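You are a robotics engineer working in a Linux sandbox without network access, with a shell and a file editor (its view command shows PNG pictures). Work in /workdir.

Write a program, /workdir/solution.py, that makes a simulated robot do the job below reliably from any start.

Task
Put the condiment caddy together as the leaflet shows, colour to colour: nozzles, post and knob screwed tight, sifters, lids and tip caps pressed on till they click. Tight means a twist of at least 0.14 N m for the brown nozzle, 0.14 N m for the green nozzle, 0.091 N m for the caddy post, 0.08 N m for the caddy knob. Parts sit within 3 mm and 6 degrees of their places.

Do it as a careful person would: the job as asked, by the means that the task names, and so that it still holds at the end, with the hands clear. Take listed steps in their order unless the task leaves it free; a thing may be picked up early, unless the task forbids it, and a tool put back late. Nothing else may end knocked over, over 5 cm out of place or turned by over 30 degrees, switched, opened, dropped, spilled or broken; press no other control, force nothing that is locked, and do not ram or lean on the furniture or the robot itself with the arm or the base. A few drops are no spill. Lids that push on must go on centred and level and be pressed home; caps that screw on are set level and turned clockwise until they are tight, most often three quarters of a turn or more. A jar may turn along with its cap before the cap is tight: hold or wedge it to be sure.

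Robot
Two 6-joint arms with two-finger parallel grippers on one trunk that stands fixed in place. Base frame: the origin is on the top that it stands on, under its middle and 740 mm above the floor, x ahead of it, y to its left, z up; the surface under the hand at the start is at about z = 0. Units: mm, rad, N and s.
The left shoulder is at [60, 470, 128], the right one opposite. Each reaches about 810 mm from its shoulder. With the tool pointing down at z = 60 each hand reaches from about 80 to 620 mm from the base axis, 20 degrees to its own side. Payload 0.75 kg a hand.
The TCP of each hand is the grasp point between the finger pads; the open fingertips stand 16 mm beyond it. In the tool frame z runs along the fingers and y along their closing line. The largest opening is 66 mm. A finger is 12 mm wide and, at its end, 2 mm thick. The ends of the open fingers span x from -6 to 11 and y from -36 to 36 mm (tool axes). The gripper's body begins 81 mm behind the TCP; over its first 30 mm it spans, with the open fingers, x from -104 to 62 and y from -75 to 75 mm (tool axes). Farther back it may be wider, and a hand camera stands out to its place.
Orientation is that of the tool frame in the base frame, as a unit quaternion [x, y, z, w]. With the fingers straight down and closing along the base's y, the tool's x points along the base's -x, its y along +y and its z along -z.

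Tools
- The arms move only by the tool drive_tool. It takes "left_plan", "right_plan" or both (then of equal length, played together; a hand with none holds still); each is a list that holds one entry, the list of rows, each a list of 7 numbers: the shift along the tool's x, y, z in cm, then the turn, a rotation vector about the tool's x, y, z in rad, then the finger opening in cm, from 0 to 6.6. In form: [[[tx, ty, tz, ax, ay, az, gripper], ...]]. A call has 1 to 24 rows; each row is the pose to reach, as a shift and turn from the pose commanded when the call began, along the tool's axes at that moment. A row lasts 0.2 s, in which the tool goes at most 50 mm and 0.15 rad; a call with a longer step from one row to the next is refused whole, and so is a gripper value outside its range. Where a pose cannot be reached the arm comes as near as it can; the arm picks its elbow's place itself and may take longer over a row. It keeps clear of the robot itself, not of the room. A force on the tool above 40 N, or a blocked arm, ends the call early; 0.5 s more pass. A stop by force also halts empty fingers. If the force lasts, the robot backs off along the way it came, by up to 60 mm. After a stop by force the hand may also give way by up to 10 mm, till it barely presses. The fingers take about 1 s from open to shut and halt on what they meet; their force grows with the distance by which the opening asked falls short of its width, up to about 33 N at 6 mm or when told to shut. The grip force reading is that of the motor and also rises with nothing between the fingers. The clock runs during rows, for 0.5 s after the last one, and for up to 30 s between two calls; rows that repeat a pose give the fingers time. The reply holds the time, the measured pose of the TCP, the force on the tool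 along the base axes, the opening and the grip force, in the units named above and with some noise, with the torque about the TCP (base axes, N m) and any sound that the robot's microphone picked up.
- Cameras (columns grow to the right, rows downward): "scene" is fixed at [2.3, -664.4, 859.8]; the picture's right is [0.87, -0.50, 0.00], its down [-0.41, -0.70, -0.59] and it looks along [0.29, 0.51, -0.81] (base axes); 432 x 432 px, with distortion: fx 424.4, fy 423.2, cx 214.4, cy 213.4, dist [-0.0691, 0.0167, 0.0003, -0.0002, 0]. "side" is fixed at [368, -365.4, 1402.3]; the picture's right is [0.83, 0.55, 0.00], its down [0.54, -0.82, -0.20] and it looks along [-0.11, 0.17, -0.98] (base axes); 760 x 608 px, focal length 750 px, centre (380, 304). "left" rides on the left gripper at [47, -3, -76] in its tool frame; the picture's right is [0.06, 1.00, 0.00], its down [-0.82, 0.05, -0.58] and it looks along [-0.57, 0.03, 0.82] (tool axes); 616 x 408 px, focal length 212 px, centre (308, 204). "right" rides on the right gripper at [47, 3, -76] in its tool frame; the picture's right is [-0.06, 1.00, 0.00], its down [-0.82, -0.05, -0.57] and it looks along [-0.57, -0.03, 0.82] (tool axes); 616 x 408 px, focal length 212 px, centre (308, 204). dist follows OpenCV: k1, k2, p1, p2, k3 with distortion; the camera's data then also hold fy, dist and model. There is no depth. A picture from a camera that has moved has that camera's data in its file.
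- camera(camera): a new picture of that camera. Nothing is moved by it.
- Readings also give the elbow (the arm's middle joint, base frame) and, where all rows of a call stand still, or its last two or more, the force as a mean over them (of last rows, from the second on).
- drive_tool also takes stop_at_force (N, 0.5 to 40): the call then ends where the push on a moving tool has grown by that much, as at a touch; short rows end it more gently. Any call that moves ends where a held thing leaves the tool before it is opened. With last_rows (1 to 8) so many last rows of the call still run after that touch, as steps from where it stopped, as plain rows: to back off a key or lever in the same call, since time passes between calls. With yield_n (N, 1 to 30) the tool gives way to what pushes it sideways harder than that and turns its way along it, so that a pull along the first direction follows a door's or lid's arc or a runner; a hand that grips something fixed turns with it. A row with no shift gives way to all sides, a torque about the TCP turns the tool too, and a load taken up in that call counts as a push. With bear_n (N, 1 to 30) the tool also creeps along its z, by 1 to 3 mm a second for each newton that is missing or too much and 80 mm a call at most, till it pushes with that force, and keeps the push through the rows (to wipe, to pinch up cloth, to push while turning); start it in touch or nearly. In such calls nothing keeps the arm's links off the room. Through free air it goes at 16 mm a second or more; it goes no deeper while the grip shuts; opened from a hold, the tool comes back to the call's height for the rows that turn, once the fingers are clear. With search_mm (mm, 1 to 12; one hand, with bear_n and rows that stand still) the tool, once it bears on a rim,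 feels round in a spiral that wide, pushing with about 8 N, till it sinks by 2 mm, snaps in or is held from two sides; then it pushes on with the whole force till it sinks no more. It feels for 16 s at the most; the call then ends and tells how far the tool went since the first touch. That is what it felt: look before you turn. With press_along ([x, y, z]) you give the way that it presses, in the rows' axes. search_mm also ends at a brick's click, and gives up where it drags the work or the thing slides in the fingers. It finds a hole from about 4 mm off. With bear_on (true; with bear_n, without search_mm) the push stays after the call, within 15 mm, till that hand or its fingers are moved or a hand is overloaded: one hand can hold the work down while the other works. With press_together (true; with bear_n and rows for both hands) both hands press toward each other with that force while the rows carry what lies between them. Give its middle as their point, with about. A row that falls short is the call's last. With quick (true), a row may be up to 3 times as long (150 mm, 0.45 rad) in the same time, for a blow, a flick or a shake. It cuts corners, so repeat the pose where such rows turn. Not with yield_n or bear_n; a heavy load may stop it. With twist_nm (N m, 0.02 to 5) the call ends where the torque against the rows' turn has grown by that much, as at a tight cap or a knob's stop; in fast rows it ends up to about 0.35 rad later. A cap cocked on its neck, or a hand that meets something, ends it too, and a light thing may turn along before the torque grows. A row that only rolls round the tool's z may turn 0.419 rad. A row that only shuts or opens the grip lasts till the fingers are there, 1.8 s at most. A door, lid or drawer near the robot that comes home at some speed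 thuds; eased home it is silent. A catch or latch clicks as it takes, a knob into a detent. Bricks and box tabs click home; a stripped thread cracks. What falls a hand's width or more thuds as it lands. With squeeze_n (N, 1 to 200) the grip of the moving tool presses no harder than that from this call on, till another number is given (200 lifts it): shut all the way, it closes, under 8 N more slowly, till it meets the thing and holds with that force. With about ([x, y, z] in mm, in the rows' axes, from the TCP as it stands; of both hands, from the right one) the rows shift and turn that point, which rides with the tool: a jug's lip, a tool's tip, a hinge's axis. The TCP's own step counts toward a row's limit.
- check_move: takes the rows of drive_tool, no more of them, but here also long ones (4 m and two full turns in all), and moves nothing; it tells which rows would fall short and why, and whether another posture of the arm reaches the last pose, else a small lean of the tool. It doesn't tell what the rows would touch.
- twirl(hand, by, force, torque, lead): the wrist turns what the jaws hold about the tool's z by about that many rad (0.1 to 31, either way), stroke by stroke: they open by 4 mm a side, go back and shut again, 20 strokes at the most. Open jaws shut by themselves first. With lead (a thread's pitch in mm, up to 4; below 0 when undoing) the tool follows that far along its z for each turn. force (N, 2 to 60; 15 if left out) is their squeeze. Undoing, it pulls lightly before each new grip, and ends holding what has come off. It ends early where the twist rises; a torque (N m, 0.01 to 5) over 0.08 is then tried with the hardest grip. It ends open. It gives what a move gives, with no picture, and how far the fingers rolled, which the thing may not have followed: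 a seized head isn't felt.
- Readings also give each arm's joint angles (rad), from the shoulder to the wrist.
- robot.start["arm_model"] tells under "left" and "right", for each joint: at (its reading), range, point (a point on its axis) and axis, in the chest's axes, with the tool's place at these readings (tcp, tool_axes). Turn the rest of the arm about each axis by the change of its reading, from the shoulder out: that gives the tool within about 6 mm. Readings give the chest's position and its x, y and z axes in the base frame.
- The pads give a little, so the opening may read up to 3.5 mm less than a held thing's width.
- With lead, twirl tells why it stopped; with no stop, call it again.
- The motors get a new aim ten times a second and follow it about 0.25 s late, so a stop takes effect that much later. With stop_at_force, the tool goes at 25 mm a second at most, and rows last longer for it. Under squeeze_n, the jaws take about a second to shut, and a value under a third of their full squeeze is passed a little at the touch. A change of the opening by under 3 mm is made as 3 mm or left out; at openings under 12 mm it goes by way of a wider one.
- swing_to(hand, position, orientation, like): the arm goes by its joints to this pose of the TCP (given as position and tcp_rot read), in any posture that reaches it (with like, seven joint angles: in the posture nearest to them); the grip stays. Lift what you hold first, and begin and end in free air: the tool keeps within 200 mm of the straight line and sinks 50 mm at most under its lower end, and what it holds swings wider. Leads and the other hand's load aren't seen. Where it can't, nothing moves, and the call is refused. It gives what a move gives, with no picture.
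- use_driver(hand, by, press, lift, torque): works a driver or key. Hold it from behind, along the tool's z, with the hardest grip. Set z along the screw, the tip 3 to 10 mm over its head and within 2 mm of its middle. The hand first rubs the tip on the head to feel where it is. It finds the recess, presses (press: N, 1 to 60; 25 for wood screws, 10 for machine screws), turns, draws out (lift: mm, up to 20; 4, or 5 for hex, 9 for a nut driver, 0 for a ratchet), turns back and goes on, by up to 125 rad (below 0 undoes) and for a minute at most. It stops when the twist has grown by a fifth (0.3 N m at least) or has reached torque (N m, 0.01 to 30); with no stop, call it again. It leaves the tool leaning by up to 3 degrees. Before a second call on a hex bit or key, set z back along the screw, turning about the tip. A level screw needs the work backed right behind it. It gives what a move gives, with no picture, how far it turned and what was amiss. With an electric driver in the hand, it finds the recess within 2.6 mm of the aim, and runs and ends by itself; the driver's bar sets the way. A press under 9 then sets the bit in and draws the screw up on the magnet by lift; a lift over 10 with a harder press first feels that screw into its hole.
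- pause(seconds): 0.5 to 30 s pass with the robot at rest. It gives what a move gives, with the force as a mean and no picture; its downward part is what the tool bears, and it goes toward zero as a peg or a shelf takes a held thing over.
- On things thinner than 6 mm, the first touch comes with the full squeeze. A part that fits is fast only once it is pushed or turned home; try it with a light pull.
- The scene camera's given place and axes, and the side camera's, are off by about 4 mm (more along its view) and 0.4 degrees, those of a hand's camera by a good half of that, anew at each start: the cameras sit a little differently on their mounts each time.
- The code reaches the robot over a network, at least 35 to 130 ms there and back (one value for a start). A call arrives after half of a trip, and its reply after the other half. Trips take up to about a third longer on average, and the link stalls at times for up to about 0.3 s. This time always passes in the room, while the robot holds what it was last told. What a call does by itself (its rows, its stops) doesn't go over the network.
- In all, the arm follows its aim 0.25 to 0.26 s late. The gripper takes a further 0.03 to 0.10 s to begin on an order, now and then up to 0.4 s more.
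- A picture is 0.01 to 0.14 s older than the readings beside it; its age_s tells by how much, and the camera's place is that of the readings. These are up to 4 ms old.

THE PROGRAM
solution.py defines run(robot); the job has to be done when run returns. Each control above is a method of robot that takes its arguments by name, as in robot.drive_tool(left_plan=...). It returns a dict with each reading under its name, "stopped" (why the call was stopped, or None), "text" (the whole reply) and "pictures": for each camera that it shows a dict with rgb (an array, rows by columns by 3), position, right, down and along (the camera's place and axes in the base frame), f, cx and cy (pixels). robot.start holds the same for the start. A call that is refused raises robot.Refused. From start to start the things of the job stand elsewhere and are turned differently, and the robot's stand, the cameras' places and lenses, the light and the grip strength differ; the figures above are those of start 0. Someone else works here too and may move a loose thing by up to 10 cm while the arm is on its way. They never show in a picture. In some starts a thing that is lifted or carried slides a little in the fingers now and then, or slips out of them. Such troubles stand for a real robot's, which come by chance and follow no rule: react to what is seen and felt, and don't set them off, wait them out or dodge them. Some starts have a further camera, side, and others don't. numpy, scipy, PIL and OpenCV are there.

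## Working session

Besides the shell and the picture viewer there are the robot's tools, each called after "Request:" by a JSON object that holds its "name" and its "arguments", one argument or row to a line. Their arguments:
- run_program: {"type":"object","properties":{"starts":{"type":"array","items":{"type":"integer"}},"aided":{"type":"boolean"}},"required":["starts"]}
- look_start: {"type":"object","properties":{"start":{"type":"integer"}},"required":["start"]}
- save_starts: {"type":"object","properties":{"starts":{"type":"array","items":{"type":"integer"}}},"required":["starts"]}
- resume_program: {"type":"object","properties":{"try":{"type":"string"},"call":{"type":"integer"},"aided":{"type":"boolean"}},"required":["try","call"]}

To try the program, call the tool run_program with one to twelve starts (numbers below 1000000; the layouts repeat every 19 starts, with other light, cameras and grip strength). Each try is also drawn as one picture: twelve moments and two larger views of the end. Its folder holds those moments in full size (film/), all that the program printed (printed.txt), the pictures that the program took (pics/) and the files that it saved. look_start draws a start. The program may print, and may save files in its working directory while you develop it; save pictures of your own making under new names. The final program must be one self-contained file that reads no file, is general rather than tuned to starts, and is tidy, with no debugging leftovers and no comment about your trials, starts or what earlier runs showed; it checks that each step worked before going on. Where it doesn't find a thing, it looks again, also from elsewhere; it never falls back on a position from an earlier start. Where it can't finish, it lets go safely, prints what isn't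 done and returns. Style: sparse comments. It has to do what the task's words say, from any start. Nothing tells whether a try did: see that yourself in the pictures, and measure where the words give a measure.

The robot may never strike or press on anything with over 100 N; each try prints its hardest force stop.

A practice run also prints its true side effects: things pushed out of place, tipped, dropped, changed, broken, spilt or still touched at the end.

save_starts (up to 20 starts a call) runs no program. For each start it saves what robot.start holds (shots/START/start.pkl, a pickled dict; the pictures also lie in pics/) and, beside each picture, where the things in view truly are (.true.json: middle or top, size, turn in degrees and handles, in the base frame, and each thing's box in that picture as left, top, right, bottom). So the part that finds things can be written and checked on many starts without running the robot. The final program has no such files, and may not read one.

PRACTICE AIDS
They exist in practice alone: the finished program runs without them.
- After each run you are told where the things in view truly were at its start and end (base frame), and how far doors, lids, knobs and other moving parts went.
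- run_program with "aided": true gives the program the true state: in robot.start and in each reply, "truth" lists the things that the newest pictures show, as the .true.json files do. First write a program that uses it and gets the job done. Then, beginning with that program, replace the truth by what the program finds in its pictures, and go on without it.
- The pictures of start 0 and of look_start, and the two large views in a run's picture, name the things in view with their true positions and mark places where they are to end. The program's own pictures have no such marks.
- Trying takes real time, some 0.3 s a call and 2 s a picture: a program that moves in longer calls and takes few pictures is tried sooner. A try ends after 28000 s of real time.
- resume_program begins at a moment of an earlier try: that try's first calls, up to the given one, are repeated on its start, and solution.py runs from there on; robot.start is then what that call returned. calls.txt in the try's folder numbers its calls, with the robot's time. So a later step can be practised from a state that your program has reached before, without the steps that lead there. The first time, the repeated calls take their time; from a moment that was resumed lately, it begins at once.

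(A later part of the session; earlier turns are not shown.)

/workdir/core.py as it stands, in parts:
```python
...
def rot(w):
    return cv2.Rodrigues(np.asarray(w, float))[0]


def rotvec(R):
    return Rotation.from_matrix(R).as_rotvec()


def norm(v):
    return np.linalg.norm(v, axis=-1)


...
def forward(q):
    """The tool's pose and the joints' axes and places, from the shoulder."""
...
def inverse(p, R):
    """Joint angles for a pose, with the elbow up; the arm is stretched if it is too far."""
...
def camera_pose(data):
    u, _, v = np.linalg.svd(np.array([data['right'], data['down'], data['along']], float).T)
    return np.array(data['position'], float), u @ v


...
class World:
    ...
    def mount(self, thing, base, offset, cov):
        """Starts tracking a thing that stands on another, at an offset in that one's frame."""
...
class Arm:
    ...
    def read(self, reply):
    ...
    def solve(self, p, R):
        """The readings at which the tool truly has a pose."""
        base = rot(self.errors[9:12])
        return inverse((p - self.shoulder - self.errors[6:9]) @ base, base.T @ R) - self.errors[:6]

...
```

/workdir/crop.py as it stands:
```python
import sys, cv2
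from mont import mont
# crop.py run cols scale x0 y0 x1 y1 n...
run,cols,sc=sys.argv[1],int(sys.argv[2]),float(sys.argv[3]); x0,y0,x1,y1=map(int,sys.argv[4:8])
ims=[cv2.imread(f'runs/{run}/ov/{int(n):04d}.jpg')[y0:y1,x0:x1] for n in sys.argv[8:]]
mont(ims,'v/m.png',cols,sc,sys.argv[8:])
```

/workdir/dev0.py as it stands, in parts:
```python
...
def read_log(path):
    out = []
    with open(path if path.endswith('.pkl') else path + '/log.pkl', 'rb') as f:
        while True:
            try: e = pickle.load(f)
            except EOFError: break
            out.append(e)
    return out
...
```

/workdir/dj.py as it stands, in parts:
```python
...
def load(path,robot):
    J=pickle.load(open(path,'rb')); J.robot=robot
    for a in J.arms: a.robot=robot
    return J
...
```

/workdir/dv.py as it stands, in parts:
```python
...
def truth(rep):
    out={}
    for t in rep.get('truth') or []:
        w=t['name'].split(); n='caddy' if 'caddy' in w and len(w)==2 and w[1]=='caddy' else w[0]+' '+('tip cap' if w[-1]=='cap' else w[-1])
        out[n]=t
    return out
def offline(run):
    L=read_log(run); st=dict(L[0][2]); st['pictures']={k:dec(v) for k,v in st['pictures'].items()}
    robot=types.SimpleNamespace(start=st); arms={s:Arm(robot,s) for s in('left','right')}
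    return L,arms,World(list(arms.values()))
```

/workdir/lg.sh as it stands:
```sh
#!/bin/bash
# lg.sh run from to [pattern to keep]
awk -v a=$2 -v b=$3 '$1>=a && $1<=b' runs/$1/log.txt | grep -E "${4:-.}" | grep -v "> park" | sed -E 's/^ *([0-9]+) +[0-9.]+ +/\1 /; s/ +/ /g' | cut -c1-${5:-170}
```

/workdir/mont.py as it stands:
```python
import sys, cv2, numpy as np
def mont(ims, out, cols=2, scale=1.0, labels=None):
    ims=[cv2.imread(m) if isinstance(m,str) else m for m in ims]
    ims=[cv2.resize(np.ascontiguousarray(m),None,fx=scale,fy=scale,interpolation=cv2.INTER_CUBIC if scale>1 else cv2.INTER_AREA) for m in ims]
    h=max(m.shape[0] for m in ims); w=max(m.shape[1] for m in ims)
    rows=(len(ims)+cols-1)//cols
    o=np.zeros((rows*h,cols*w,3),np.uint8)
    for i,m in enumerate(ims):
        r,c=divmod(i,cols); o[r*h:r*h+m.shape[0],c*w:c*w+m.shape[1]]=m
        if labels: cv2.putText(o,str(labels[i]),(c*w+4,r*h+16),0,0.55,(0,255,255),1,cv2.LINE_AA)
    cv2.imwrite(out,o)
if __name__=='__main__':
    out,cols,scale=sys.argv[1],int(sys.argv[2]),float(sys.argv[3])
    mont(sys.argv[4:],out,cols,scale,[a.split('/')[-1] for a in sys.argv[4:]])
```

View /workdir/v/m.png

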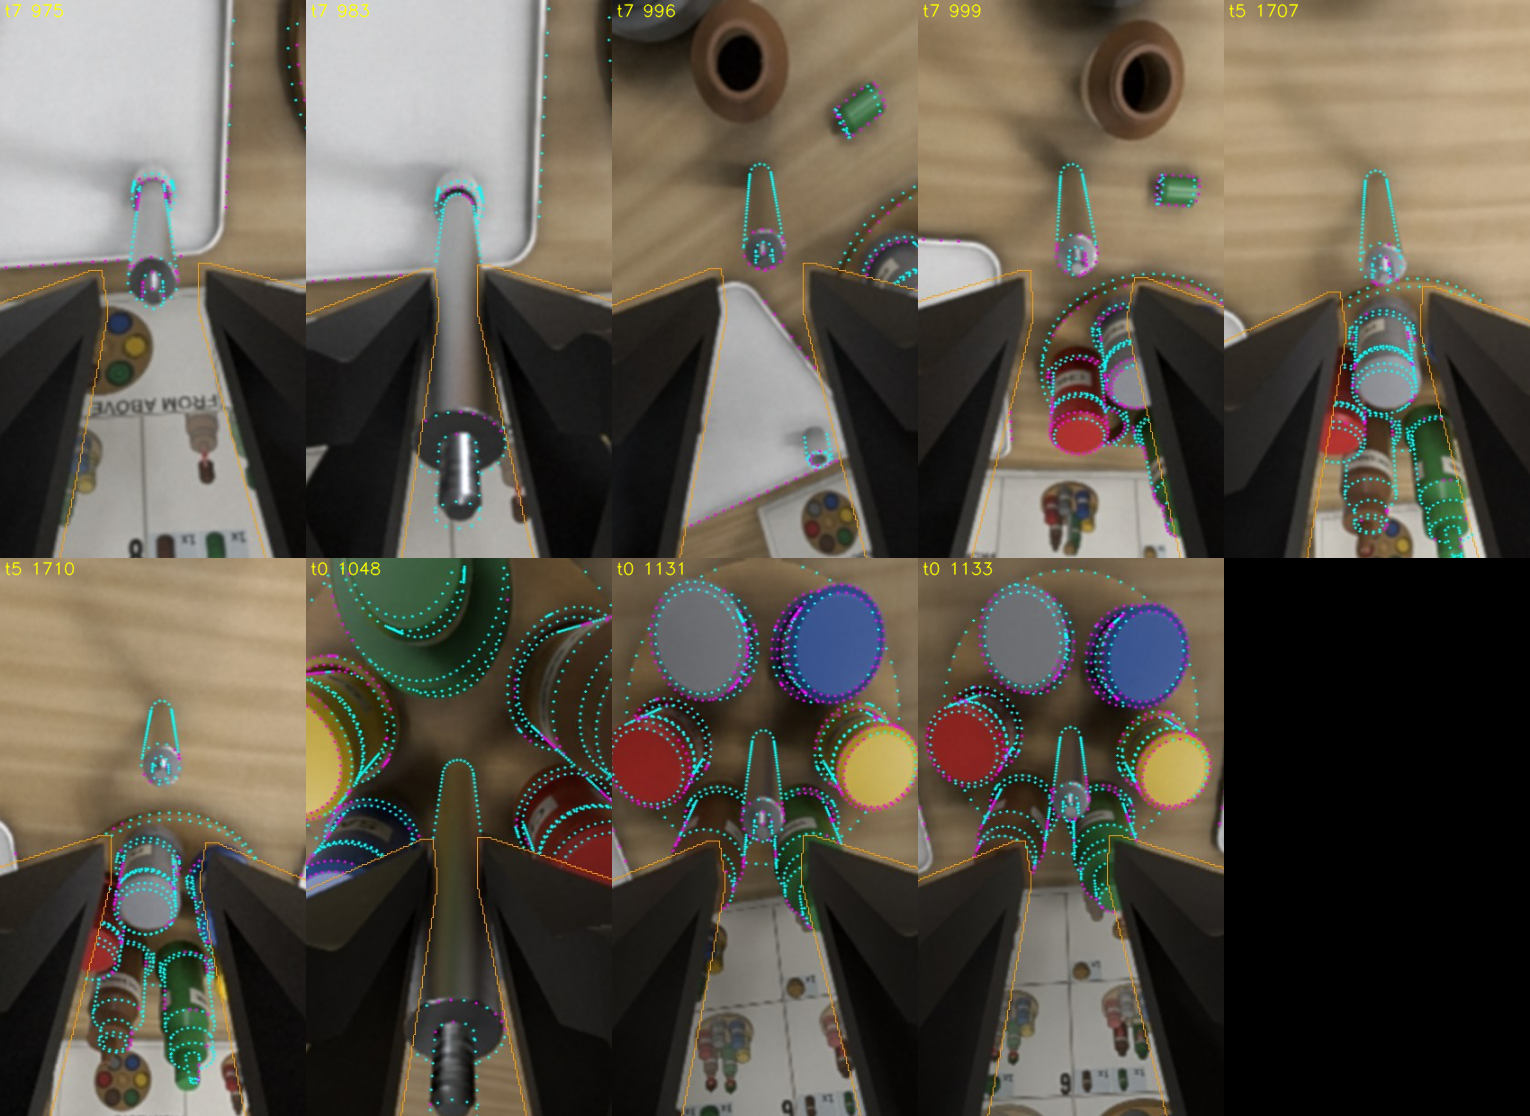

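```bash
cd /workdir; cat dev0.py | head -40; cat > t19.py <<'E'
from dv import *
import pickle
out=[]
for run in ['023_start0','023_start7','023_start15','023_start5']:
    L=read_log('runs/'+run)
    sh={s:np.array([60.,470*g,128]) for s,g in(('left',1),('right',-1))}
    cmd={}; Q={}
    def rd(rep,s):
        R=Rotation.from_quat(rep[s+'_tcp_rot']).as_matrix(); return np.array(rep[s+'_position'])-sh[s],R
    for s in sh: cmd[s]=rd(L[0][2],s); Q[s]=inverse(*cmd[s])
    A={s:Q[s] for s in sh}
    for n,(name,kw,rep) in enumerate(L[1:],1):
        for s in sh:
            if s+'_position' not in rep: continue
            q=inverse(*rd(rep,s))
            if name=='drive_tool' and s+'_plan' in kw:
                r=np.array(kw[s+'_plan'][0][-1]); p,R=cmd[s]
                cmd[s]=(p+R@r[:3]*10,R@rot(r[3:6]))
                if rep['stopped']: cmd[s]=rd(rep,s)
                a=inverse(*cmd[s])
                out.append(dict(run=run,n=n,s=s,rows=len(kw[s+'_plan'][0]),a0=A[s],a=a,q0=Q[s],q=q,F=rep[s+'_force'],stop=bool(rep['stopped'])))
                A[s]=a
            elif name=='camera' and out and out[-1]['s']==s and out[-1]['n']==n-1: out[-1]['qlate']=q
            Q[s]=q
pickle.dump(out,open('moves.pkl','wb')); print(len(out))
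E
OMP_NUM_THREADS=1 python t19.py
```

```text
import os, sys, time, pickle
import numpy as np, cv2
from scipy.spatial.transform import Rotation as Rot

def tool(yaw=0.0, pitch=0.0):
    R0 = np.diag([-1.0, 1.0, -1.0])
    return Rot.from_euler('z', yaw).as_matrix() @ Rot.from_euler('y', -pitch).as_matrix() @ R0

class Log:
    def __init__(s, robot):
        s._r = robot; s.start = robot.start; s.Refused = robot.Refused
        s._f = open('log.pkl', 'wb'); s._put('start', {}, robot.start)
    def _put(s, name, kw, rep):
        rep = dict(rep)
        rep['pictures'] = {c: {**p, 'rgb': cv2.imencode('.png', p['rgb'])[1]} for c, p in rep.get('pictures', {}).items()}
        pickle.dump((name, kw, rep), s._f); s._f.flush()
    def __getattr__(s, name):
        def f(**kw):
            rep = getattr(s._r, name)(**kw); s._put(name, kw, rep); return rep
        return f

def read_log(path):
    out = []
    with open(path if path.endswith('.pkl') else path + '/log.pkl', 'rb') as f:
        while True:
            try: e = pickle.load(f)
            except EOFError: break
            out.append(e)
    return out
def dec(p):
    return {**p, 'rgb': cv2.imdecode(p['rgb'], 1)} if p['rgb'].ndim < 3 else p

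class Arm:
    def __init__(s, robot, side):
        s.r, s.side = robot, side
        s.p = np.array(robot.start[side + '_position'], float)
        s.R = Rot.from_quat(robot.start[side + '_tcp_rot']).as_matrix()
        s.g = 6.6
    def go(s, p, R=None, g=None, still=2, **kw):
        if g is not None: s.g = g
5357
```

```bash
cd /workdir; cat > t20.py <<'E'
import pickle, numpy as np
import matplotlib; matplotlib.use('Agg'); import matplotlib.pyplot as plt
M=pickle.load(open('moves.pkl','rb'))
fig,ax=plt.subplots(3,5,figsize=(16,9))
for r,(run,s) in enumerate([('023_start0','right'),('023_start5','right'),('023_start7','left')]):
    m=[x for x in M if x['run']==run and x['s']==s and not x['stop'] and abs(x['F'][2])<3.5]
    for j in range(5):
        dq=np.array([x['q'][j]-x['q0'][j] for x in m])*1000; res=np.array([x['a'][j]-x['q'][j] for x in m])*1000; rows=np.array([x['rows'] for x in m]); da=np.array([x['a'][j]-x['a0'][j] for x in m])*1000
        t=np.sign(dq)*np.log10(1+abs(dq))
        ax[r,j].scatter(t,res,c=np.where(rows==1,'r',np.where(rows<4,'g','b')),s=4); ax[r,j].set_ylim(-25,25); ax[r,j].grid()
plt.tight_layout(); plt.savefig('v/m.png',dpi=90)
d=np.array([x['qlate']-x['q'] for x in M if 'qlate' in x])*1000; print(np.abs(d).mean(0),np.percentile(np.abs(d),90,0))
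E
python t20.py
```

```text
Traceback (most recent call last):
  File "/workdir/t20.py", line 2, in <module>
    import matplotlib; matplotlib.use('Agg'); import matplotlib.pyplot as plt
    ^^^^^^^^^^^^^^^^^
ModuleNotFoundError: No module named 'matplotlib'
```

View /workdir/v/m.png

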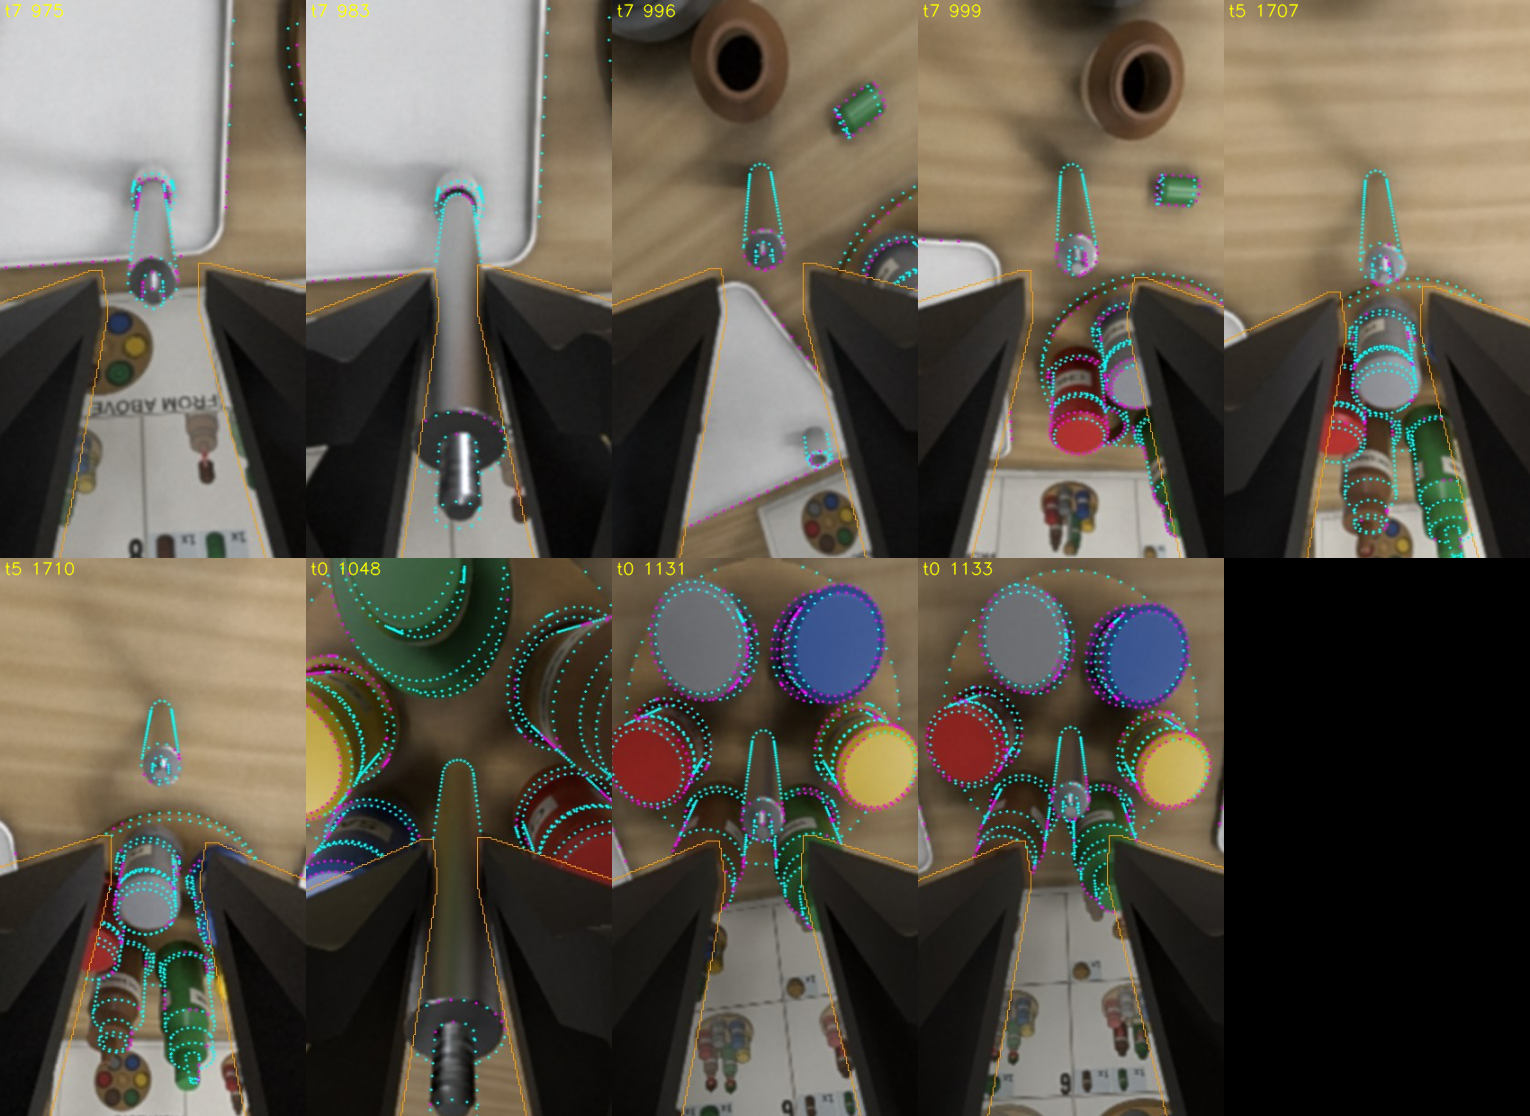

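```bash
cd /workdir; cat > t20.py <<'E'
import pickle, numpy as np
np.set_printoptions(suppress=True,precision=1,linewidth=200,formatter={'float':lambda x:f'{x:6.1f}'})
M=pickle.load(open('moves.pkl','rb'))
for run,a,b in (('023_start5',833,846),('023_start7',829,835),('023_start0',1091,1097)):
    print(run)
    for x in M:
        if x['run']==run and a<=x['n']<=b: print(x['n'],x['rows'],'da',(x['a']-x['a0'])[:5]*1000,'dq',(x['q']-x['q0'])[:5]*1000,'res',(x['a']-x['q'])[:5]*1000)
d=np.array([x['qlate']-x['q'] for x in M if 'qlate' in x])*1000; print(np.abs(d).mean(0),np.percentile(np.abs(d),90,0))
E
python t20.py
```

```text
023_start5
833 1 da [  -0.6  -22.6   14.1    0.0   -4.3] dq [  -2.5   -4.0   10.7    2.8   -6.5] res [  -6.4  -32.7   14.0   16.2   -9.1]
835 1 da [   0.2    0.0   12.9   -3.1  -10.4] dq [  -0.1    1.3    7.3   -3.1   -6.0] res [  -6.0  -34.0   19.6   16.3  -13.5]
836 1 da [  11.6   -2.0    1.2    0.0   -1.0] dq [   3.2   -0.5    7.9   -3.3   -2.0] res [   2.3  -35.6   12.9   19.5  -12.4]
837 1 da [ -11.6   -0.4  -12.0    3.8   -0.4] dq [  -2.3   -1.6   -5.1    6.1    1.4] res [  -7.0  -34.5    6.0   17.2  -14.3]
838 1 da [   0.0   -0.0   11.4   -4.2   -0.7] dq [   1.1   -3.2    9.7   -5.5   -9.7] res [  -8.1  -31.3    7.7   18.6   -5.2]
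839 1 da [   0.0   21.8  -12.0    3.8    4.2] dq [  -0.3    1.1   -3.3    1.3    3.7] res [  -7.8  -10.6   -1.0   21.1   -4.8]
840 2 da [   0.0  -24.8   27.2    0.4  -16.8] dq [  -1.5   -2.0    7.1    5.7   -4.7] res [  -6.4  -33.4   19.1   15.8  -16.9]
841 3 da [   0.0   -2.0   12.1   -3.2  -10.1] dq [   0.4  -15.7   34.7   -2.1  -30.5] res [  -6.8  -19.6   -3.5   14.7    3.5]
842 2 da [  -2.9   34.5  -53.6    0.0   33.8] dq [  -2.7   19.8  -48.6   -2.2   41.5] res [  -7.0   -4.9   -8.5   16.9   -4.2]
843 1 da [  -0.0    1.8   -2.7    0.0    0.7] dq [  -0.3    2.9   -3.0   -2.7   -2.8] res [  -6.6   -6.0   -8.2   19.6   -0.6]
844 1 da [   0.0    1.0   -1.8    3.2    1.3] dq [   0.3    5.9  -12.9    0.0    7.0] res [  -6.9  -10.9    2.8   22.8   -6.3]
845 1 da [   0.0  -23.6   13.3    0.7    0.0] dq [  -1.0   -0.2    9.9    5.2   -3.7] res [  -6.0  -34.2    6.1   18.3   -2.6]
846 1 da [  11.0   -0.4  -12.9   -3.8   -0.3] dq [   0.3    1.8  -11.7   -1.3    8.4] res [   4.7  -36.4    4.9   15.7  -11.3]
023_start7
829 3 da [  13.0   23.9   11.3  -12.0  -50.9] dq [   1.3   27.8   10.7   -9.9  -54.0] res [   2.3   -2.4    1.5  -15.9    1.2]
830 1 da [ -13.1  -32.7    1.1    0.0    8.2] dq [   0.3   -9.9    0.8   -1.8    8.3] res [ -11.1  -25.1    1.7  -14.1    1.1]
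831 1 da [  -0.5   32.2    0.0    4.3   -7.9] dq [  -0.2   10.1    0.0    3.7   -3.7] res [ -11.3   -3.0    1.7  -13.5   -3.1]
832 1 da [  -0.3  -30.4   -0.0    0.0    0.0] dq [  -1.8   -9.1    0.1    1.7   -1.9] res [  -9.8  -24.4    1.6  -15.2   -1.2]
833 1 da [   0.0   29.9    0.0   -4.1   -0.0] dq [  -0.3    8.4    0.2   -1.7    2.1] res [  -9.5   -2.9    1.4  -17.6   -3.2]
834 2 da [  13.0    0.0    2.8    0.0   -7.5] dq [   3.2    4.5   -0.2   -4.3   -6.0] res [   0.3   -7.4    4.4  -13.3   -4.7]
835 2 da [ -12.8    0.0    2.1    3.7   -5.7] dq [  -0.5   -1.0    2.3    5.4   -5.5] res [ -12.0   -6.4    4.2  -15.0   -4.8]
023_start0
1091 14 da [   0.0    0.0    0.0    0.0   -0.0] dq [  -0.1   -0.4   -0.3    2.6   -5.0] res [   0.1   -6.3   -0.4   -2.3    5.5]
1093 1 da [   0.0    0.0   11.0   -3.3    0.0] dq [  -0.7   -0.1    0.7   -5.3    5.8] res [   0.9   -6.2    9.9   -0.3   -0.4]
1094 1 da [   4.4  -13.1    0.7    2.9   -3.8] dq [   1.2    0.6    2.1    5.7   -2.0] res [   4.1  -20.0    8.5   -3.1   -2.2]
1095 1 da [   0.0   -0.7    0.0   -3.0   -0.5] dq [   0.2   -2.4    3.0   -0.8   -5.0] res [   3.9  -18.3    5.5   -5.2    2.3]
1096 1 da [  -0.0    0.0  -17.1   -0.5    4.0] dq [  -1.1   -0.2   -5.2   -0.4    8.2] res [   4.9  -18.1   -6.4   -5.3   -1.8]
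1097 1 da [   0.0    0.0   17.6   -0.4   -4.0] dq [   1.0   -1.7    8.7   -2.1  -13.1] res [   3.9  -16.4    2.6   -3.7    7.2]/workdir/t20.py:8: RuntimeWarning: Mean of empty slice.
  d=np.array([x['qlate']-x['q'] for x in M if 'qlate' in x])*1000; print(np.abs(d).mean(0),np.percentile(np.abs(d),90,0))
numpy/_core/_methods.py:144: RuntimeWarning: invalid value encountered in scalar divide
  ret = ret.dtype.type(ret / rcount)
Traceback (most recent call last):
  File "/workdir/t20.py", line 8, in <module>
    d=np.array([x['qlate']-x['q'] for x in M if 'qlate' in x])*1000; print(np.abs(d).mean(0),np.percentile(np.abs(d),90,0))
                                                                                             ~~~~~~~~~~~~~^^^^^^^^^^^^^^^^
IndexError: index -1 is out of bounds for axis 0 with size 0
```

```bash
cd /workdir; cat > t21.py <<'E'
from dv import *
np.set_printoptions(suppress=True,linewidth=200,formatter={'float':lambda x:f'{x:7.1f}'})
L=read_log('runs/023_start5')
print([k for k in L[917][2].keys()]); print([k for k in L[897][2].keys()], L[897][0])
s='right'
for n in list(range(833,840))+list(range(912,924)):
    rep=L[n][2]
    if s+'_position' not in rep: continue
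    R=Rotation.from_quat(rep[s+'_tcp_rot']).as_matrix(); q=inverse(np.array(rep[s+'_position'])-[60,-470,128],R)
    print(n,np.array(rep[s+'_position']),q*1000,np.array(rep[s+'_joint angles'])*1000)
E
python t21.py
```

```text
['stopped', 'text', 't', 'left_position', 'left_tcp_rot', 'left_force', 'left_mean force', 'left_wrist_torque', 'left_gripper_width', 'left_gripper_force', 'left_joint angles', 'left_elbow', 'right_position', 'right_tcp_rot', 'right_force', 'right_mean force', 'right_wrist_torque', 'right_gripper_width', 'right_gripper_force', 'right_joint angles', 'right_elbow', "right joints allow a turn about the tool's z of", 'chest position', 'chest axes', 'truth', 'pictures']
['stopped', 'text', 'taken', 'truth', 'pictures'] camera
833 [  361.8   -17.5   150.8] [  969.8   752.4   671.0    35.4  1724.9 -2684.6] [  970.0   754.0     0.0   668.0    33.0  1726.0 -2684.0]
835 [  362.4   -17.8   147.9] [  969.7   753.7   678.3    32.3  1718.9 -2683.0] [  970.0   752.0     0.0   679.0    31.0  1717.0 -2684.0]
836 [  361.0   -17.9   145.8] [  972.9   753.3   686.2    29.0  1716.9 -2682.3] [  972.0   752.0     0.0   688.0    28.0  1716.0 -2683.0]
837 [  361.3   -17.5   148.2] [  970.6   751.7   681.1    35.1  1718.3 -2681.7] [  972.0   752.0     0.0   679.0    33.0  1719.0 -2683.0]
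838 [  361.9   -17.5   147.0] [  971.7   748.5   690.8    29.6  1708.6 -2683.5] [  970.0   747.0     0.0   693.0    30.0  1707.0 -2683.0]
839 [  361.7   -17.6   147.4] [  971.4   749.6   687.5    30.9  1712.3 -2683.5] [  970.0   747.0     0.0   693.0    31.0  1709.0 -2683.0]
912 [  359.7   -17.5   146.0] [  973.3   737.5   714.4    34.1  1694.5 -1491.5] [  974.0   738.0     0.0   714.0    33.0  1695.0 -1494.0]
913 [  359.9   -17.4   146.1] [  973.1   738.8   711.6    34.1  1696.0 -1491.7] [  974.0   738.0     0.0   714.0    33.0  1695.0 -1494.0]
914 [  359.9   -17.4   146.0] [  973.1   738.8   712.1    34.1  1695.6 -1491.7] [  974.0   738.0     0.0   714.0    33.0  1695.0 -1494.0]
915 [  359.8   -17.5   146.0] [  973.2   737.9   713.8    34.1  1694.8 -1491.7] [  974.0   737.0     0.0   719.0    33.0  1691.0 -1494.0]
916 [  359.8   -17.6   145.9] [  973.1   735.8   717.9    34.1  1691.7 -1310.5] [  974.0   737.0     0.0   719.0    33.0  1691.0 -1311.0]
917 [  359.9   -17.6   145.8] [  972.2   736.2   717.4    36.1  1691.8 -1300.4] [  972.0   735.0     0.0   719.0    33.0  1691.0 -1300.0]
918 [  360.0   -18.1   145.4] [  972.3   734.1   722.7    34.0  1689.1 -1103.7] [  972.0   735.0     0.0   719.0    31.0  1691.0 -1105.0]
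919 [  360.0   -18.1   145.3] [  972.3   733.9   723.4    34.0  1688.5 -1099.3] [  972.0   735.0     0.0   721.0    33.0  1691.0 -1100.0]
920 [  360.1   -18.2   145.3] [  972.6   734.7   721.9    32.4  1689.9  -902.6] [  972.0   735.0     0.0   721.0    33.0  1691.0  -906.0]
921 [  360.0   -18.2   145.3] [  972.0   734.0   723.1    34.4  1689.2  -895.8] [  972.0   735.0     0.0   721.0    33.0  1691.0  -897.0]
922 [  360.0   -18.3   145.3] [  972.4   734.9   721.6    33.3  1690.9  -710.5] [  972.0   735.0     0.0   721.0    33.0  1691.0  -710.0]
923 [  360.0   -18.3   145.2] [  972.5   732.0   727.2    33.0  1686.0  -697.8] [  972.0   733.0     0.0   723.0    33.0  1689.0  -700.0]
```

```bash
cd /workdir; cat > moved.py <<'E'
from dv import *
import glob,re
for run in sorted(sum((glob.glob('runs/'+a+'*') for a in sys.argv[1:]),[])):
    try: L=read_log(run)
    except Exception as e: continue
    work={}
    for l in open(run+'/log.txt'):
        if '=== install' in l: work[int(l.split()[0])]=l.split('install ')[1].strip()
    last={}; cur=None; touched=set()
    for n,(name,kw,rep) in enumerate(L):
        cur=work.get(n-1,cur)
        for k,t in truth(rep).items():
            c=np.array(t['centre'])
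            if k in last and norm(c-last[k][1])>4:
                ws=[v for m,v in work.items() if m<n]
                if k not in ws or (k!=cur and k not in [v for m,v in work.items() if last[k][0]-400<m<n][-3:]): print(run[5:],k,last[k][0],last[k][1],'->',n,c,'during',cur)
            last[k]=(n,c)
E
python moved.py 023; grep -h "= lower" runs/023_start*/log.txt | wc -l; for r in runs/023_start*; do grep -A12 "lower .*\[ 1.5" $r/log.txt | grep "= lower" | awk '{printf "%s ",$NF}'; echo; done; for r in runs/023_start*; do awk '/> inspect/{fresh=($0~/True/)} /in hand/{if(!fresh) print}' $r/log.txt | cut -c1-170; done
```

```text
023_start5 caddy 35 [364.  -1.  16.] -> 36 [317.  21.  16.] during None
279
0.54 0.55 -0.10 1.26 0.44 5.24 5.48 1.63 4.04 0.81 
0.76 0.41 0.17 0.50 0.69 0.47 0.45 0.30 4.00 -0.09 0.06 2.20 0.22 -0.12 1.73 0.07 0.14 
-0.09 0.55 -0.89 0.03 2.17 1.09 -1.66 
1.53 -0.45 0.05 4.18 0.40 0.13 -0.63 -0.51 -2.28 -2.31 -2.16 
 513  569.9     in hand grey lid 0.8 [ 3.1 -0.  20.4] -> [ 4.5 -0.  18.7] axis [-0.2 -0. ] -> [-1.7 -0. ]
 138  179.6     in hand grey shaker 0.67 [ 2.   0.  45.5] -> [ 2.3  0.1 48.8] axis [ 0. -0.] -> [ 0.7 -0. ]
 627  731.7     in hand blue lid 0.83 [ 3.   0.  19.7] -> [ 3.4  0.  21.6] axis [ 0. -0.] -> [-0.9 -0. ]
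1417 1580.9       in hand green tip cap 0.81 [ 3.4 -0.  18.9] -> [ 4.1 -0.  19.3] axis [-0.2  0. ] -> [1.4 0. ]
 472  574.7     in hand grey lid 0.77 [ 2.8  0.  20.1] -> [ 3.8  0.1 18.7] axis [0.3 0. ] -> [-1.4 -0. ]
```

```bash
cd /workdir; ./lg.sh 023_start15 50 60 '' 330 | head -20; ./lg.sh 023_start15 213 231 '' 200 | head -40
```

```text
50 LOOK {'caddy': 0.76, 'grey lid': 0.87, 'brown nozzle': 0.62, 'red lid': 0.83, 'grey sifter': 0.88, 'blue sifter': 0.85, 'green nozzle': 0.91, 'red sifter': 0.82, 'yellow shaker': 0.69}
50 yellow shaker seated; calls 22-50 t 70 off [0.4 0.8 0.1]
50 === install red shaker
50 > plan_grip red shaker [right] [0]
50 > plan_grip red shaker [left,right] [0,0.20,0.40,-0.20,-0.40]
50 = plan_grip Grip(left,red shaker,yaw 0.79,lean 0.00,open 55)
50 > take Grip(left,red shaker,yaw 0.79,lean 0.00,open 55)
50 > grasp Grip(left,red shaker,yaw 0.79,lean 0.00,open 55)
51 r 8 [ 318.2 -440.5 249.5] tilt [-0. 0.8] q6 0.12 F [-1.1 0.4 -1.8] T 0.01 w 50.8 
52 l 10 [430. 171. 130.6] tilt [0.4 0.2] q6 -1.45 F [-3.1 2.7 0.5] T -0.08 w 55.0 
53 LOOK {'green cruet': 0.32, 'yellow lid': 0.78, 'knob': 0.76, 'blue shaker': 0.54, 'red shaker': 0.06}
53 TROUBLE the red shaker is not where it was
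53 TROUBLE the red shaker is not where it was
53 > recover
54 l 2 [430.8 170.8 130.5] tilt [0.6 0. ] q6 -1.46 F [-1.8 0.8 0.1] T -0.01 w 55.0 
55 l 2 [431.5 170.1 130.5] tilt [ 0.8 -0.2] q6 -1.46 F [0.2 0. 0.4] T -0.05 w 65.0 
56 l 4 [432. 170.1 156.9] tilt [0.3 0.4] q6 -1.45 F [ 0.6 -0.8 -1.7] T -0.01 w 65.0 
56 === install red shaker
56 > search red shaker
57 l 8 [451.7 170.9 243. ] tilt [ 0.1 -0.5] q6 -0.65 F [-4.6 3.5 -2.7] T 0.03 w 65.0 
213 LOOK {'caddy': 0.67, 'yellow shaker': 0.66, 'grey shaker': 0.77, 'yellow sifter': 0.89, 'blue shaker': 0.64}
213 blue shaker seated; calls 153-213 t 267 off [0.6 1.1 0. ]
213 === install yellow sifter
213 > plan_grip yellow sifter [right] [0]
213 > plan_grip yellow sifter [left,right] [0,0.20,0.40,-0.20,-0.40]
213 = plan_grip Grip(left,yellow sifter,yaw -1.05,lean 0.00,open 48.5)
213 > take Grip(left,yellow sifter,yaw -1.05,lean 0.00,open 48.5)
213 > grasp Grip(left,yellow sifter,yaw -1.05,lean 0.00,open 48.5)
214 r 10 [ 317.7 -439.6 251.5] tilt [0.3 1. ] q6 0.12 F [-0.3 0.6 -1.7] T 0.03 w 50.8 
215 l 17 [419. 8.3 76.3] tilt [-0.3 -0.5] q6 0.15 F [-3.7 6.2 -0.9] T 0.05 w 47.7 
216 LOOK {'caddy': 0.51, 'brown nozzle': 0.4, 'yellow sifter': 0.86}
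217 l 3 [423. 16.8 23.1] tilt [-0.9 1.1] q6 0.16 F [ 3.7 -4.7 0.8] T 0.04 w 47.7 
218 l 1 [426.2 14.6 41.6] tilt [ 0.3 -0.4] q6 0.16 F [ 4. -6.3 -0.1] T 0.05 w 47.7 
219 l 1 [426.2 14.7 43. ] tilt [ 0.1 -0.2] q6 0.16 F [-5.2 6. -0.7] T 0.04 w 47.7 
220 l 1 [426.6 14.4 42.3] tilt [ 0.2 -0.2] q6 0.16 F [-3.8 4.3 -0.6] T 0.01 w 47.7 
221 l 1 [427. 14.1 40.9] tilt [ 0.2 -0.2] q6 0.16 F [-3.4 3.9 -0.8] T 0.04 w 47.7 
222 LOOK {'yellow sifter': 0.84}
223 l 3 [426.3 14.8 22.1] tilt [-0.2 0.3] q6 0.16 F [-3.8 3.9 0.9] T 0.01 w 47.7 
224 l 1 [428.7 11.5 32.9] tilt [ 0.6 -0.7] q6 0.16 F [-2.6 3.5 -1.1] T 0.05 w 47.7 
225 l 1 [426.5 14. 21.7] tilt [-0.1 0.1] q6 0.16 F [ 2.5 -2.8 2.6] T 0.02 w 47.7 
226 l 1 [426.4 14.4 26.9] tilt [-0.2 0.1] q6 0.16 F [-2. 2.1 -0.2] T 0.01 w 47.7 
227 l 1 [426. 14.8 22.1] tilt [-0.2 0.1] q6 0.16 F [ 2.5 -2.2 -0.8] T 0.03 w 47.7 
228 l 2 [425.8 14.1 23.6] tilt [-0.1 0.1] q6 0.16 F [ 3.2 -4. -0.3] T 0.02 w 40.6 
228 TROUBLE the fingers did not close on the yellow sifter
228 TROUBLE the fingers did not close on the yellow sifter
228 > recover
229 l 2 [425.9 13.9 23.6] tilt [-0.1 -0.1] q6 0.16 F [ 1.2 -2. -0.8] T -0.01 w 40.6 
230 l 2 [425.5 14. 21.6] tilt [-0.1 -0.1] q6 0.16 F [ 2.3 -3. 0.3] T -0.03 w 50.5 
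231 l 4 [425.3 14.8 53.7] tilt [-0.1 0.1] q6 0.17 F [-3. 4.6 -1.6] T -0.06 w 50.5 
231 === install yellow sifter
231 > search yellow sifter
```

```bash
cd /workdir; cat > t21.py <<'E'
from dv import *
np.set_printoptions(suppress=True,linewidth=200,formatter={'float':lambda x:f'{x:7.2f}'})
L,arms,W=offline('runs/023_start15')
print({k:v for k,v in L[222][2]['pictures']['left'].items() if k!='rgb'})
D=[];E=[];F=[];G=[];O=[]
for n in range(2,len(L)):
    if L[n][0]=='camera' and L[n-1][0]=='drive_tool':
        s=L[n][1]['camera']; a=arms[s]; rep=L[n-1][2]; a.read(rep)
        place,axes=camera_pose(L[n][2]['pictures'][s]); R=axes@a.mount[1].T; p=place-R@a.mount[0]-a.shoulder; q=inverse(p,R)
        j=np.delete(rep[s+'_joint angles'],2)
        p1,R1=forward(a.q)[:2]; p2,R2=forward(j)[:2]
        D.append(a.q-q); E.append(j-q); F.append(np.r_[p1-p,1000*rotvec(R1@R.T)]); G.append(np.r_[p2-p,1000*rotvec(R2@R.T)]); O.append(q[2])
O=np.array(O)
for nm,x,k in(('inv',D,1000),('joints',E,1000),('pose',F,1),('pose j',G,1)):
    x=np.array(x)*k; print(nm,np.median(x,0),1.48*np.median(abs(x-np.median(x,0)),0),'far',x[O<0.7].std(0))
for n in range(215,229):
    rep=L[n][2]
    if 'left_position' in rep: arms['left'].read(rep); print(n,arms['left'].q*1000,np.delete(rep['left_joint angles'],2)*1000,[l for l in rep['text'].split('\n') if not l.startswith(('left_','right_','chest','t:','left joints','right joints','truth'))][:1])
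E
python t21.py; python crop.py 023_start15 1 0.6 0 0 1232 816 53
```

```text
{'position': array([ 405.30,   53.80,  115.40]), 'right': array([   0.84,    0.55,   -0.01]), 'down': array([   0.44,   -0.67,    0.60]), 'along': array([   0.32,   -0.50,   -0.80]), 'f': 212.3, 'cx': 308.0, 'cy': 204.0, 'age_s': 0.097}
inv [   0.06   -0.30    0.77    0.21   -0.68   -1.40] [   0.79    1.16    1.65    1.67    1.72    1.51] far [   0.47    5.17   10.66    0.78    5.97    1.10]
joints [   0.31   -0.16    0.88    1.45   -0.53   -2.40] [   1.30    1.23    1.39    1.16    1.49    1.44] far [  40.42    4.34    8.54    9.55    4.93 1502.41]
pose [  -0.19   -0.04   -0.13    0.15    0.55    1.36] [   0.24    0.27    0.21    1.21    1.08    1.03] far [   0.13    0.28    0.48    0.98    0.83    0.91]
pose j [  -0.23    0.13   -0.16    0.66    1.16    2.21] [   0.33    0.52    0.41    1.72    1.06    1.29] far [   0.27   67.19    0.59   15.30    1.49 1536.37]
215 [-898.69 1022.05  407.59  -22.24 1686.06  148.42] [ 899.00 1019.00  414.00   21.00 1684.00 -150.00] []
217 [-887.17 1011.99  605.42  -14.08 1527.36  156.22] [ 887.00 1016.00  599.00   14.00 1532.00 -159.00] []
218 [-885.25  981.33  603.44  -13.97 1525.89  162.39] [ 885.00  981.00  604.00   14.00 1525.00 -162.00] []
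219 [-885.16  988.60  584.56  -13.51 1541.95  162.27] [ 885.00  990.00  583.00   14.00 1543.00 -164.00] []
220 [-885.20  989.58  585.00  -12.80 1538.65  162.26] [ 885.00  991.00  583.00   14.00 1541.00 -164.00] []
221 [-884.99  993.84  581.39  -12.80 1538.01  162.47] [ 885.00  993.00  581.00   14.00 1538.00 -164.00] []
223 [-885.12 1010.60  611.54  -13.33 1503.73  162.89] [ 885.00 1009.00  616.00   14.00 1503.00 -164.00] []
224 [-885.49 1002.86  590.72  -13.01 1508.89  162.29] [ 885.00 1007.00  583.00   14.00 1515.00 -164.00] []
225 [-885.57 1009.63  614.83  -13.78 1496.96  162.53] [ 885.00 1009.00  616.00   14.00 1496.00 -164.00] []
226 [-885.02 1007.72  601.19  -14.50 1514.41  164.62] [ 885.00 1007.00  602.00   14.00 1515.00 -164.00] []
227 [-885.12 1005.02  622.50  -14.51 1495.81  164.79] [ 887.00 1007.00  621.00   14.00 1497.00 -164.00] []
228 [-886.37 1004.69  618.15  -13.80 1498.59  164.44] [ 887.00 1002.00  623.00   14.00 1496.00 -164.00] []
```

View /workdir/v/m.png

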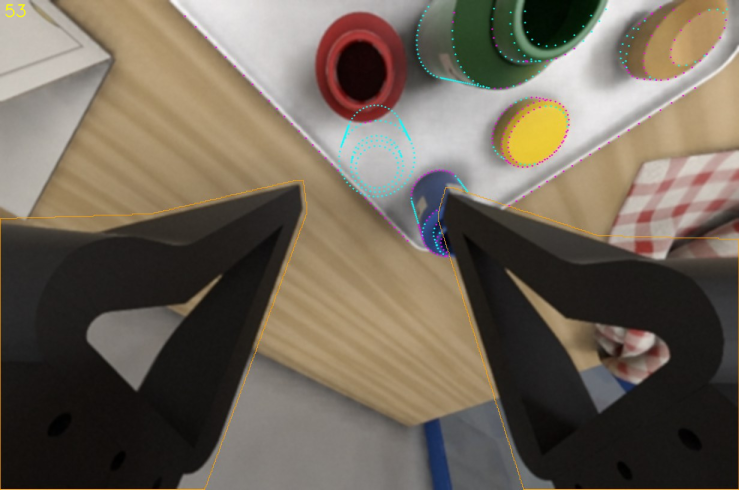

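```bash
cd /workdir; cat > t19.py <<'E'
from dv import *
import pickle
def fuse(q,p,R):
    at,turned,axes,places=forward(q)
    J=np.c_[np.cross(axes,at-places)/0.1,axes/0.001].T
    miss=np.r_[(p-at)/0.1,rotvec(R@turned.T)/0.001]
    return q+np.linalg.solve(J.T@J+np.eye(6)/0.001**2,J.T@miss)
out=[]
for run in sys.argv[1:]:
    L=read_log('runs/'+run)
    sh={s:np.array([60.,470*g,128]) for s,g in(('left',1),('right',-1))}
    cmd={}; Q={}
    def rd(rep,s):
        R=Rotation.from_quat(rep[s+'_tcp_rot']).as_matrix(); return np.array(rep[s+'_position'])-sh[s],R
    def jq(rep,s): 
        g=-1 if s=='left' else 1
        return fuse(np.delete(rep[s+'_joint angles'],2)*[g,1,1,g,1,g],*rd(rep,s))
    for s in sh: cmd[s]=rd(L[0][2],s); Q[s]=jq(L[0][2],s)
    A={s:inverse(*cmd[s]) for s in sh}
    for n,(name,kw,rep) in enumerate(L[1:],1):
        for s in sh:
            if s+'_position' not in rep: continue
            q=jq(rep,s)
            if name=='drive_tool' and s+'_plan' in kw:
                rows=np.array(kw[s+'_plan'][0]); p,R=cmd[s]
                aims=np.array([A[s]]+[inverse(p+R@r[:3]*10,R@rot(r[3:6])) for r in rows]); r=rows[-1]
                cmd[s]=(p+R@r[:3]*10,R@rot(r[3:6]))
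                if rep['stopped']: cmd[s]=rd(rep,s)
                a=inverse(*cmd[s])
                out.append(dict(run=run,n=n,s=s,rows=len(rows),aims=aims,a0=A[s],a=a,q0=Q[s],q=q,F=rep[s+'_force'],stop=bool(rep['stopped']),w=rep[s+'_gripper_force']))
                A[s]=a
            Q[s]=q
pickle.dump(out,open('moves.pkl','wb')); print(len(out))
E
OMP_NUM_THREADS=1 python t19.py 023_start0 023_start7 023_start15 023_start5; cat > t20.py <<'E'
from dv import *
import pickle
np.set_printoptions(suppress=True,precision=1,linewidth=200,formatter={'float':lambda x:f'{x:6.1f}'})
M=pickle.load(open('moves.pkl','rb'))
for run in sorted({x['run'] for x in M}):
  for s in ('left','right'):
    m=[x for x in M if x['run']==run and x['s']==s and not x['stop'] and x['n']<800]
    for j in (1,2):
        X=[];Y=[];K=[]
        for x in m:
            d=np.diff(x['aims'][:,j]); dq=x['q'][j]-x['q0'][j]
            way=np.sign(dq)
            if abs(dq)<0.004 or (d*way<-1e-4).any() or abs(x['F'][2])>3.5: continue
            p,R,ax,pl=forward(x['q']); r=lambda v: norm(v[:2])
            l=((r(pl[3])+r(p))/2-r(pl[j])*(j==2))/300-1
            X.append([1,l,way,way*l]); Y.append((x['a'][j]-x['q'][j])*1000); K.append([x['rows'],x['w']>5])
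        X=np.array(X);Y=np.array(Y);K=np.array(K); w=np.ones(len(Y))
        for _ in range(8):
            c=np.linalg.lstsq(X*w[:,None],Y*w,rcond=None)[0]; e=Y-X@c; w=1/np.sqrt(1+(e/3)**2)
        print(run[4:],s,j,len(Y),c,'l range',np.percentile(X[:,1],[2,98]).round(2),'mad',(1.48*np.median(abs(e))).round(1),'1row',np.median((e*X[:,2])[K[:,0]==1]).round(1),'long',np.median((e*X[:,2])[K[:,0]>2]).round(1),'held',np.median(e[K[:,1]==1]).round(1),np.median(e[K[:,1]==0]).round(1))
E
python t20.py
```

```text
5357
start0 left 1 61 [   4.4  -20.2    9.2    4.9] l range [  -0.1    0.8] mad 1.3 1row 0.1 long -0.0 held 0.2 0.0
start0 left 2 75 [   2.3   23.1    5.7   -4.5] l range [  -0.2    0.0] mad 3.4 1row -1.3 long 1.3 held -0.3 0.1
start0 right 1 155 [  -2.1   -6.7    7.7    7.3] l range [  -0.2    0.7] mad 3.5 1row 0.2 long -0.1 held -0.5 0.1
start0 right 2 202 [  -1.9    3.1    9.7   13.0] l range [  -0.3    0.0] mad 3.2 1row -1.3 long 0.5 held 0.1 -0.2
start15 left 1 65 [   6.3  -24.5    8.8    7.2] l range [   0.2    1.0] mad 3.1 1row 1.1 long -0.4 held -1.2 -0.3
start15 left 2 89 [   8.7   63.2    8.1    3.0] l range [  -0.2    0.0] mad 8.4 1row -2.0 long 2.3 held -0.2 0.4
start15 right 1 151 [   0.2  -11.6    7.8    7.3] l range [  -0.2    0.6] mad 2.5 1row -0.1 long -0.0 held 0.1 -0.1
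start15 right 2 201 [  -0.8   13.7    8.2   -0.1] l range [  -0.3    0.0] mad 3.4 1row -0.3 long 0.9 held 0.0 0.0
start5 left 1 96 [  -2.4  -24.3    8.9    4.7] l range [  -0.1    0.8] mad 3.0 1row -0.1 long 0.4 held 0.3 -0.0
start5 left 2 138 [   3.2    2.7    8.0   -2.0] l range [  -0.2    0.0] mad 5.2 1row -0.4 long 0.4 held 0.2 0.5
start5 right 1 84 [  -0.1  -24.0    8.5    6.6] l range [  -0.1    0.9] mad 3.2 1row 0.3 long 0.3 held -1.1 1.2
start5 right 2 132 [  -5.7  -11.3    6.9    2.2] l range [  -0.2   -0.0] mad 5.1 1row -0.8 long 1.5 held -1.0 1.5
start7 left 1 99 [  -6.7  -16.2    8.7    5.8] l range [  -0.4    0.8] mad 2.9 1row -0.5 long 0.5 held -0.4 0.7
start7 left 2 166 [   1.1    2.4    7.4    3.2] l range [  -0.6   -0.0] mad 4.8 1row -2.4 long 1.5 held 0.1 -0.2
start7 right 1 84 [   6.5  -14.0    9.2    3.2] l range [  -0.1    0.8] mad 2.8 1row -1.2 long 0.3 held -1.1 0.2
start7 right 2 107 [  -3.7   11.6    6.7    5.2] l range [  -0.2    0.0] mad 4.8 1row 0.1 long 0.3 held 0.7 -0.6
```

```bash
cd /workdir; cat > t22.py <<'E'
from dv import *
import pickle
from scipy.optimize import least_squares
np.set_printoptions(suppress=True,precision=1,linewidth=200,formatter={'float':lambda x:f'{x:5.1f}'})
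M=pickle.load(open('moves.pkl','rb'))
for run in sorted({x['run'] for x in M}):
  for s in ('left','right'):
    m=[x for x in M if x['run']==run and x['s']==s]
    k=next((i for i,x in enumerate(m) if x['stop']),len(m)); m=[x for x in m[:k] if abs(x['F'][2])<3.5 and x['n']<800]
    D=[]
    for x in m:
        d=np.diff(x['aims'],axis=0); dq=x['q']-x['q0']; way=np.sign(dq); ok=(abs(dq)>0.004)&~(d*way<-3e-4).any(0)
        p,R,ax,pl=forward(x['q']); r=lambda v: norm(v[:2])
        l=np.array([0,(r(pl[3])+r(p))/600-1,((r(pl[3])+r(p))/2-r(pl[2]))/300-1,0,0,0])
        if ok.any(): D.append((forward(x['a'])[:2],x['q'],way,ok,l,x['rows']))
    q=np.array([d[1] for d in D]);way=np.array([d[2] for d in D]);ok=np.array([d[3] for d in D]);l=np.array([d[4] for d in D]); rows=np.array([d[5] for d in D])
    def res(v,full=False):
        E=rot(v[3:6]/1000); a=np.array([inverse(E@(p-[270,0,100])+[270,0,100]+v[:3],E@R) for (p,R),*_ in D])
        pred=v[6:12]+way*v[12:18]; pred[:,1:3]+=l[:,1:3]*v[18:20]+way[:,1:3]*l[:,1:3]*v[20:22]
        e=(a-q)*1000-pred
        return e if full else np.r_[e[ok],v[6:12]/3,v[18:22]/10]
    v=least_squares(res,np.zeros(22),loss='cauchy',f_scale=2,diff_step=None,max_nfev=25).x; e=res(v,True)
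    print(run[4:],s,'E',v[:6],'off',v[6:12],'play',v[12:18],'g',v[18:22],'mad',np.array([1.48*np.median(abs(e[ok[:,j],j])) for j in range(6)]),'1row',np.array([np.median((e*way)[ok[:,j]&(rows==1),j]) for j in range(5)]))
E
OMP_NUM_THREADS=1 python t22.py
```

```text
start0 left E [ -0.2  -0.0   3.1 -19.9 -14.7  -1.8] off [  0.0 -13.0  -8.8  -2.2  -0.6   1.6] play [  3.7   8.1   6.3   0.5   0.8   3.7] g [-17.5  -3.0   7.0   0.4] mad [  2.2   1.6   3.9   2.4   3.4   4.9] 1row [ -0.1   0.4  -1.2  -0.5  -1.9]
start0 right E [  1.4  -0.1   1.1  17.7 -11.7   3.2] off [ -0.0  -7.6  -8.5   0.2  -3.5  -1.2] play [  3.4   8.0   8.7   0.2   1.7   4.7] g [-19.9  -5.1   6.8   5.7] mad [  1.9   2.2   2.8   2.4   3.5   4.1] 1row [ -0.2   0.0  -0.5   0.2  -1.1]
start15 left E [ -0.2  -0.5   1.5 -20.7 -14.7   0.3] off [  0.0 -11.7  -8.3  -1.1  -4.9   0.1] play [  5.5  11.2   8.0   0.4   0.1   5.1] g [-12.9   0.5   2.2   0.0] mad [  2.1   2.6   5.5   2.1   4.5   4.2] 1row [ -1.7   0.8  -1.3  -0.8  -1.2]
start15 right E [ -0.7  -0.3   2.6  17.8 -14.1   0.8] off [  0.0 -14.0  -4.9  -0.1  -1.7   0.5] play [  5.1   7.6   8.0  -0.4   0.2   2.8] g [-16.5   6.6   7.9  -2.3] mad [  3.5   2.3   3.0   2.3   3.3   4.2] 1row [  1.1   0.3  -0.0   1.4  -0.4]
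start5 left E [  1.1  -0.7   5.4  -4.2 -16.6   0.3] off [  0.0 -13.2 -14.2   0.8   1.8  -1.1] play [  4.7   9.0   8.7   0.0   0.2   2.7] g [-11.6 -26.2   4.0   2.3] mad [  1.4   2.2   3.5   2.2   3.8   3.5] 1row [  1.0  -0.3  -0.5   0.2  -0.4]
start5 right E [  0.5  -0.5   5.0  -2.8 -20.5  -0.1] off [  0.0 -10.6  -8.6  -2.0  -0.7   1.7] play [  5.2   8.8   7.1   0.2   1.3   4.8] g [-15.6  -5.8   5.6   4.3] mad [  2.3   1.7   3.7   2.5   3.5   3.6] 1row [ -1.2   0.5  -1.2  -0.8  -1.1]
start7 left E [  1.8   0.0   3.0  -1.6 -13.8  -0.0] off [ -0.0  -9.0  -6.1   1.1  -3.1   0.1] play [  4.9   9.0   6.6   0.2   1.2   3.8] g [-15.4   1.7   5.0   1.2] mad [  2.2   2.7   4.1   1.9   3.7   4.1] 1row [  0.1  -0.1  -0.8   0.1  -1.4]
start7 right E [ -0.9  -0.8   1.8  21.5 -12.6   0.7] off [  0.0 -11.0  -8.8  -1.4   0.1  -1.0] play [  4.5   8.4   6.8   0.8   0.2   4.4] g [-15.7  -3.7   5.0   5.9] mad [  1.6   2.4   4.2   1.9   3.2   4.6] 1row [ -0.3  -1.0  -0.1  -0.6  -1.2]
```

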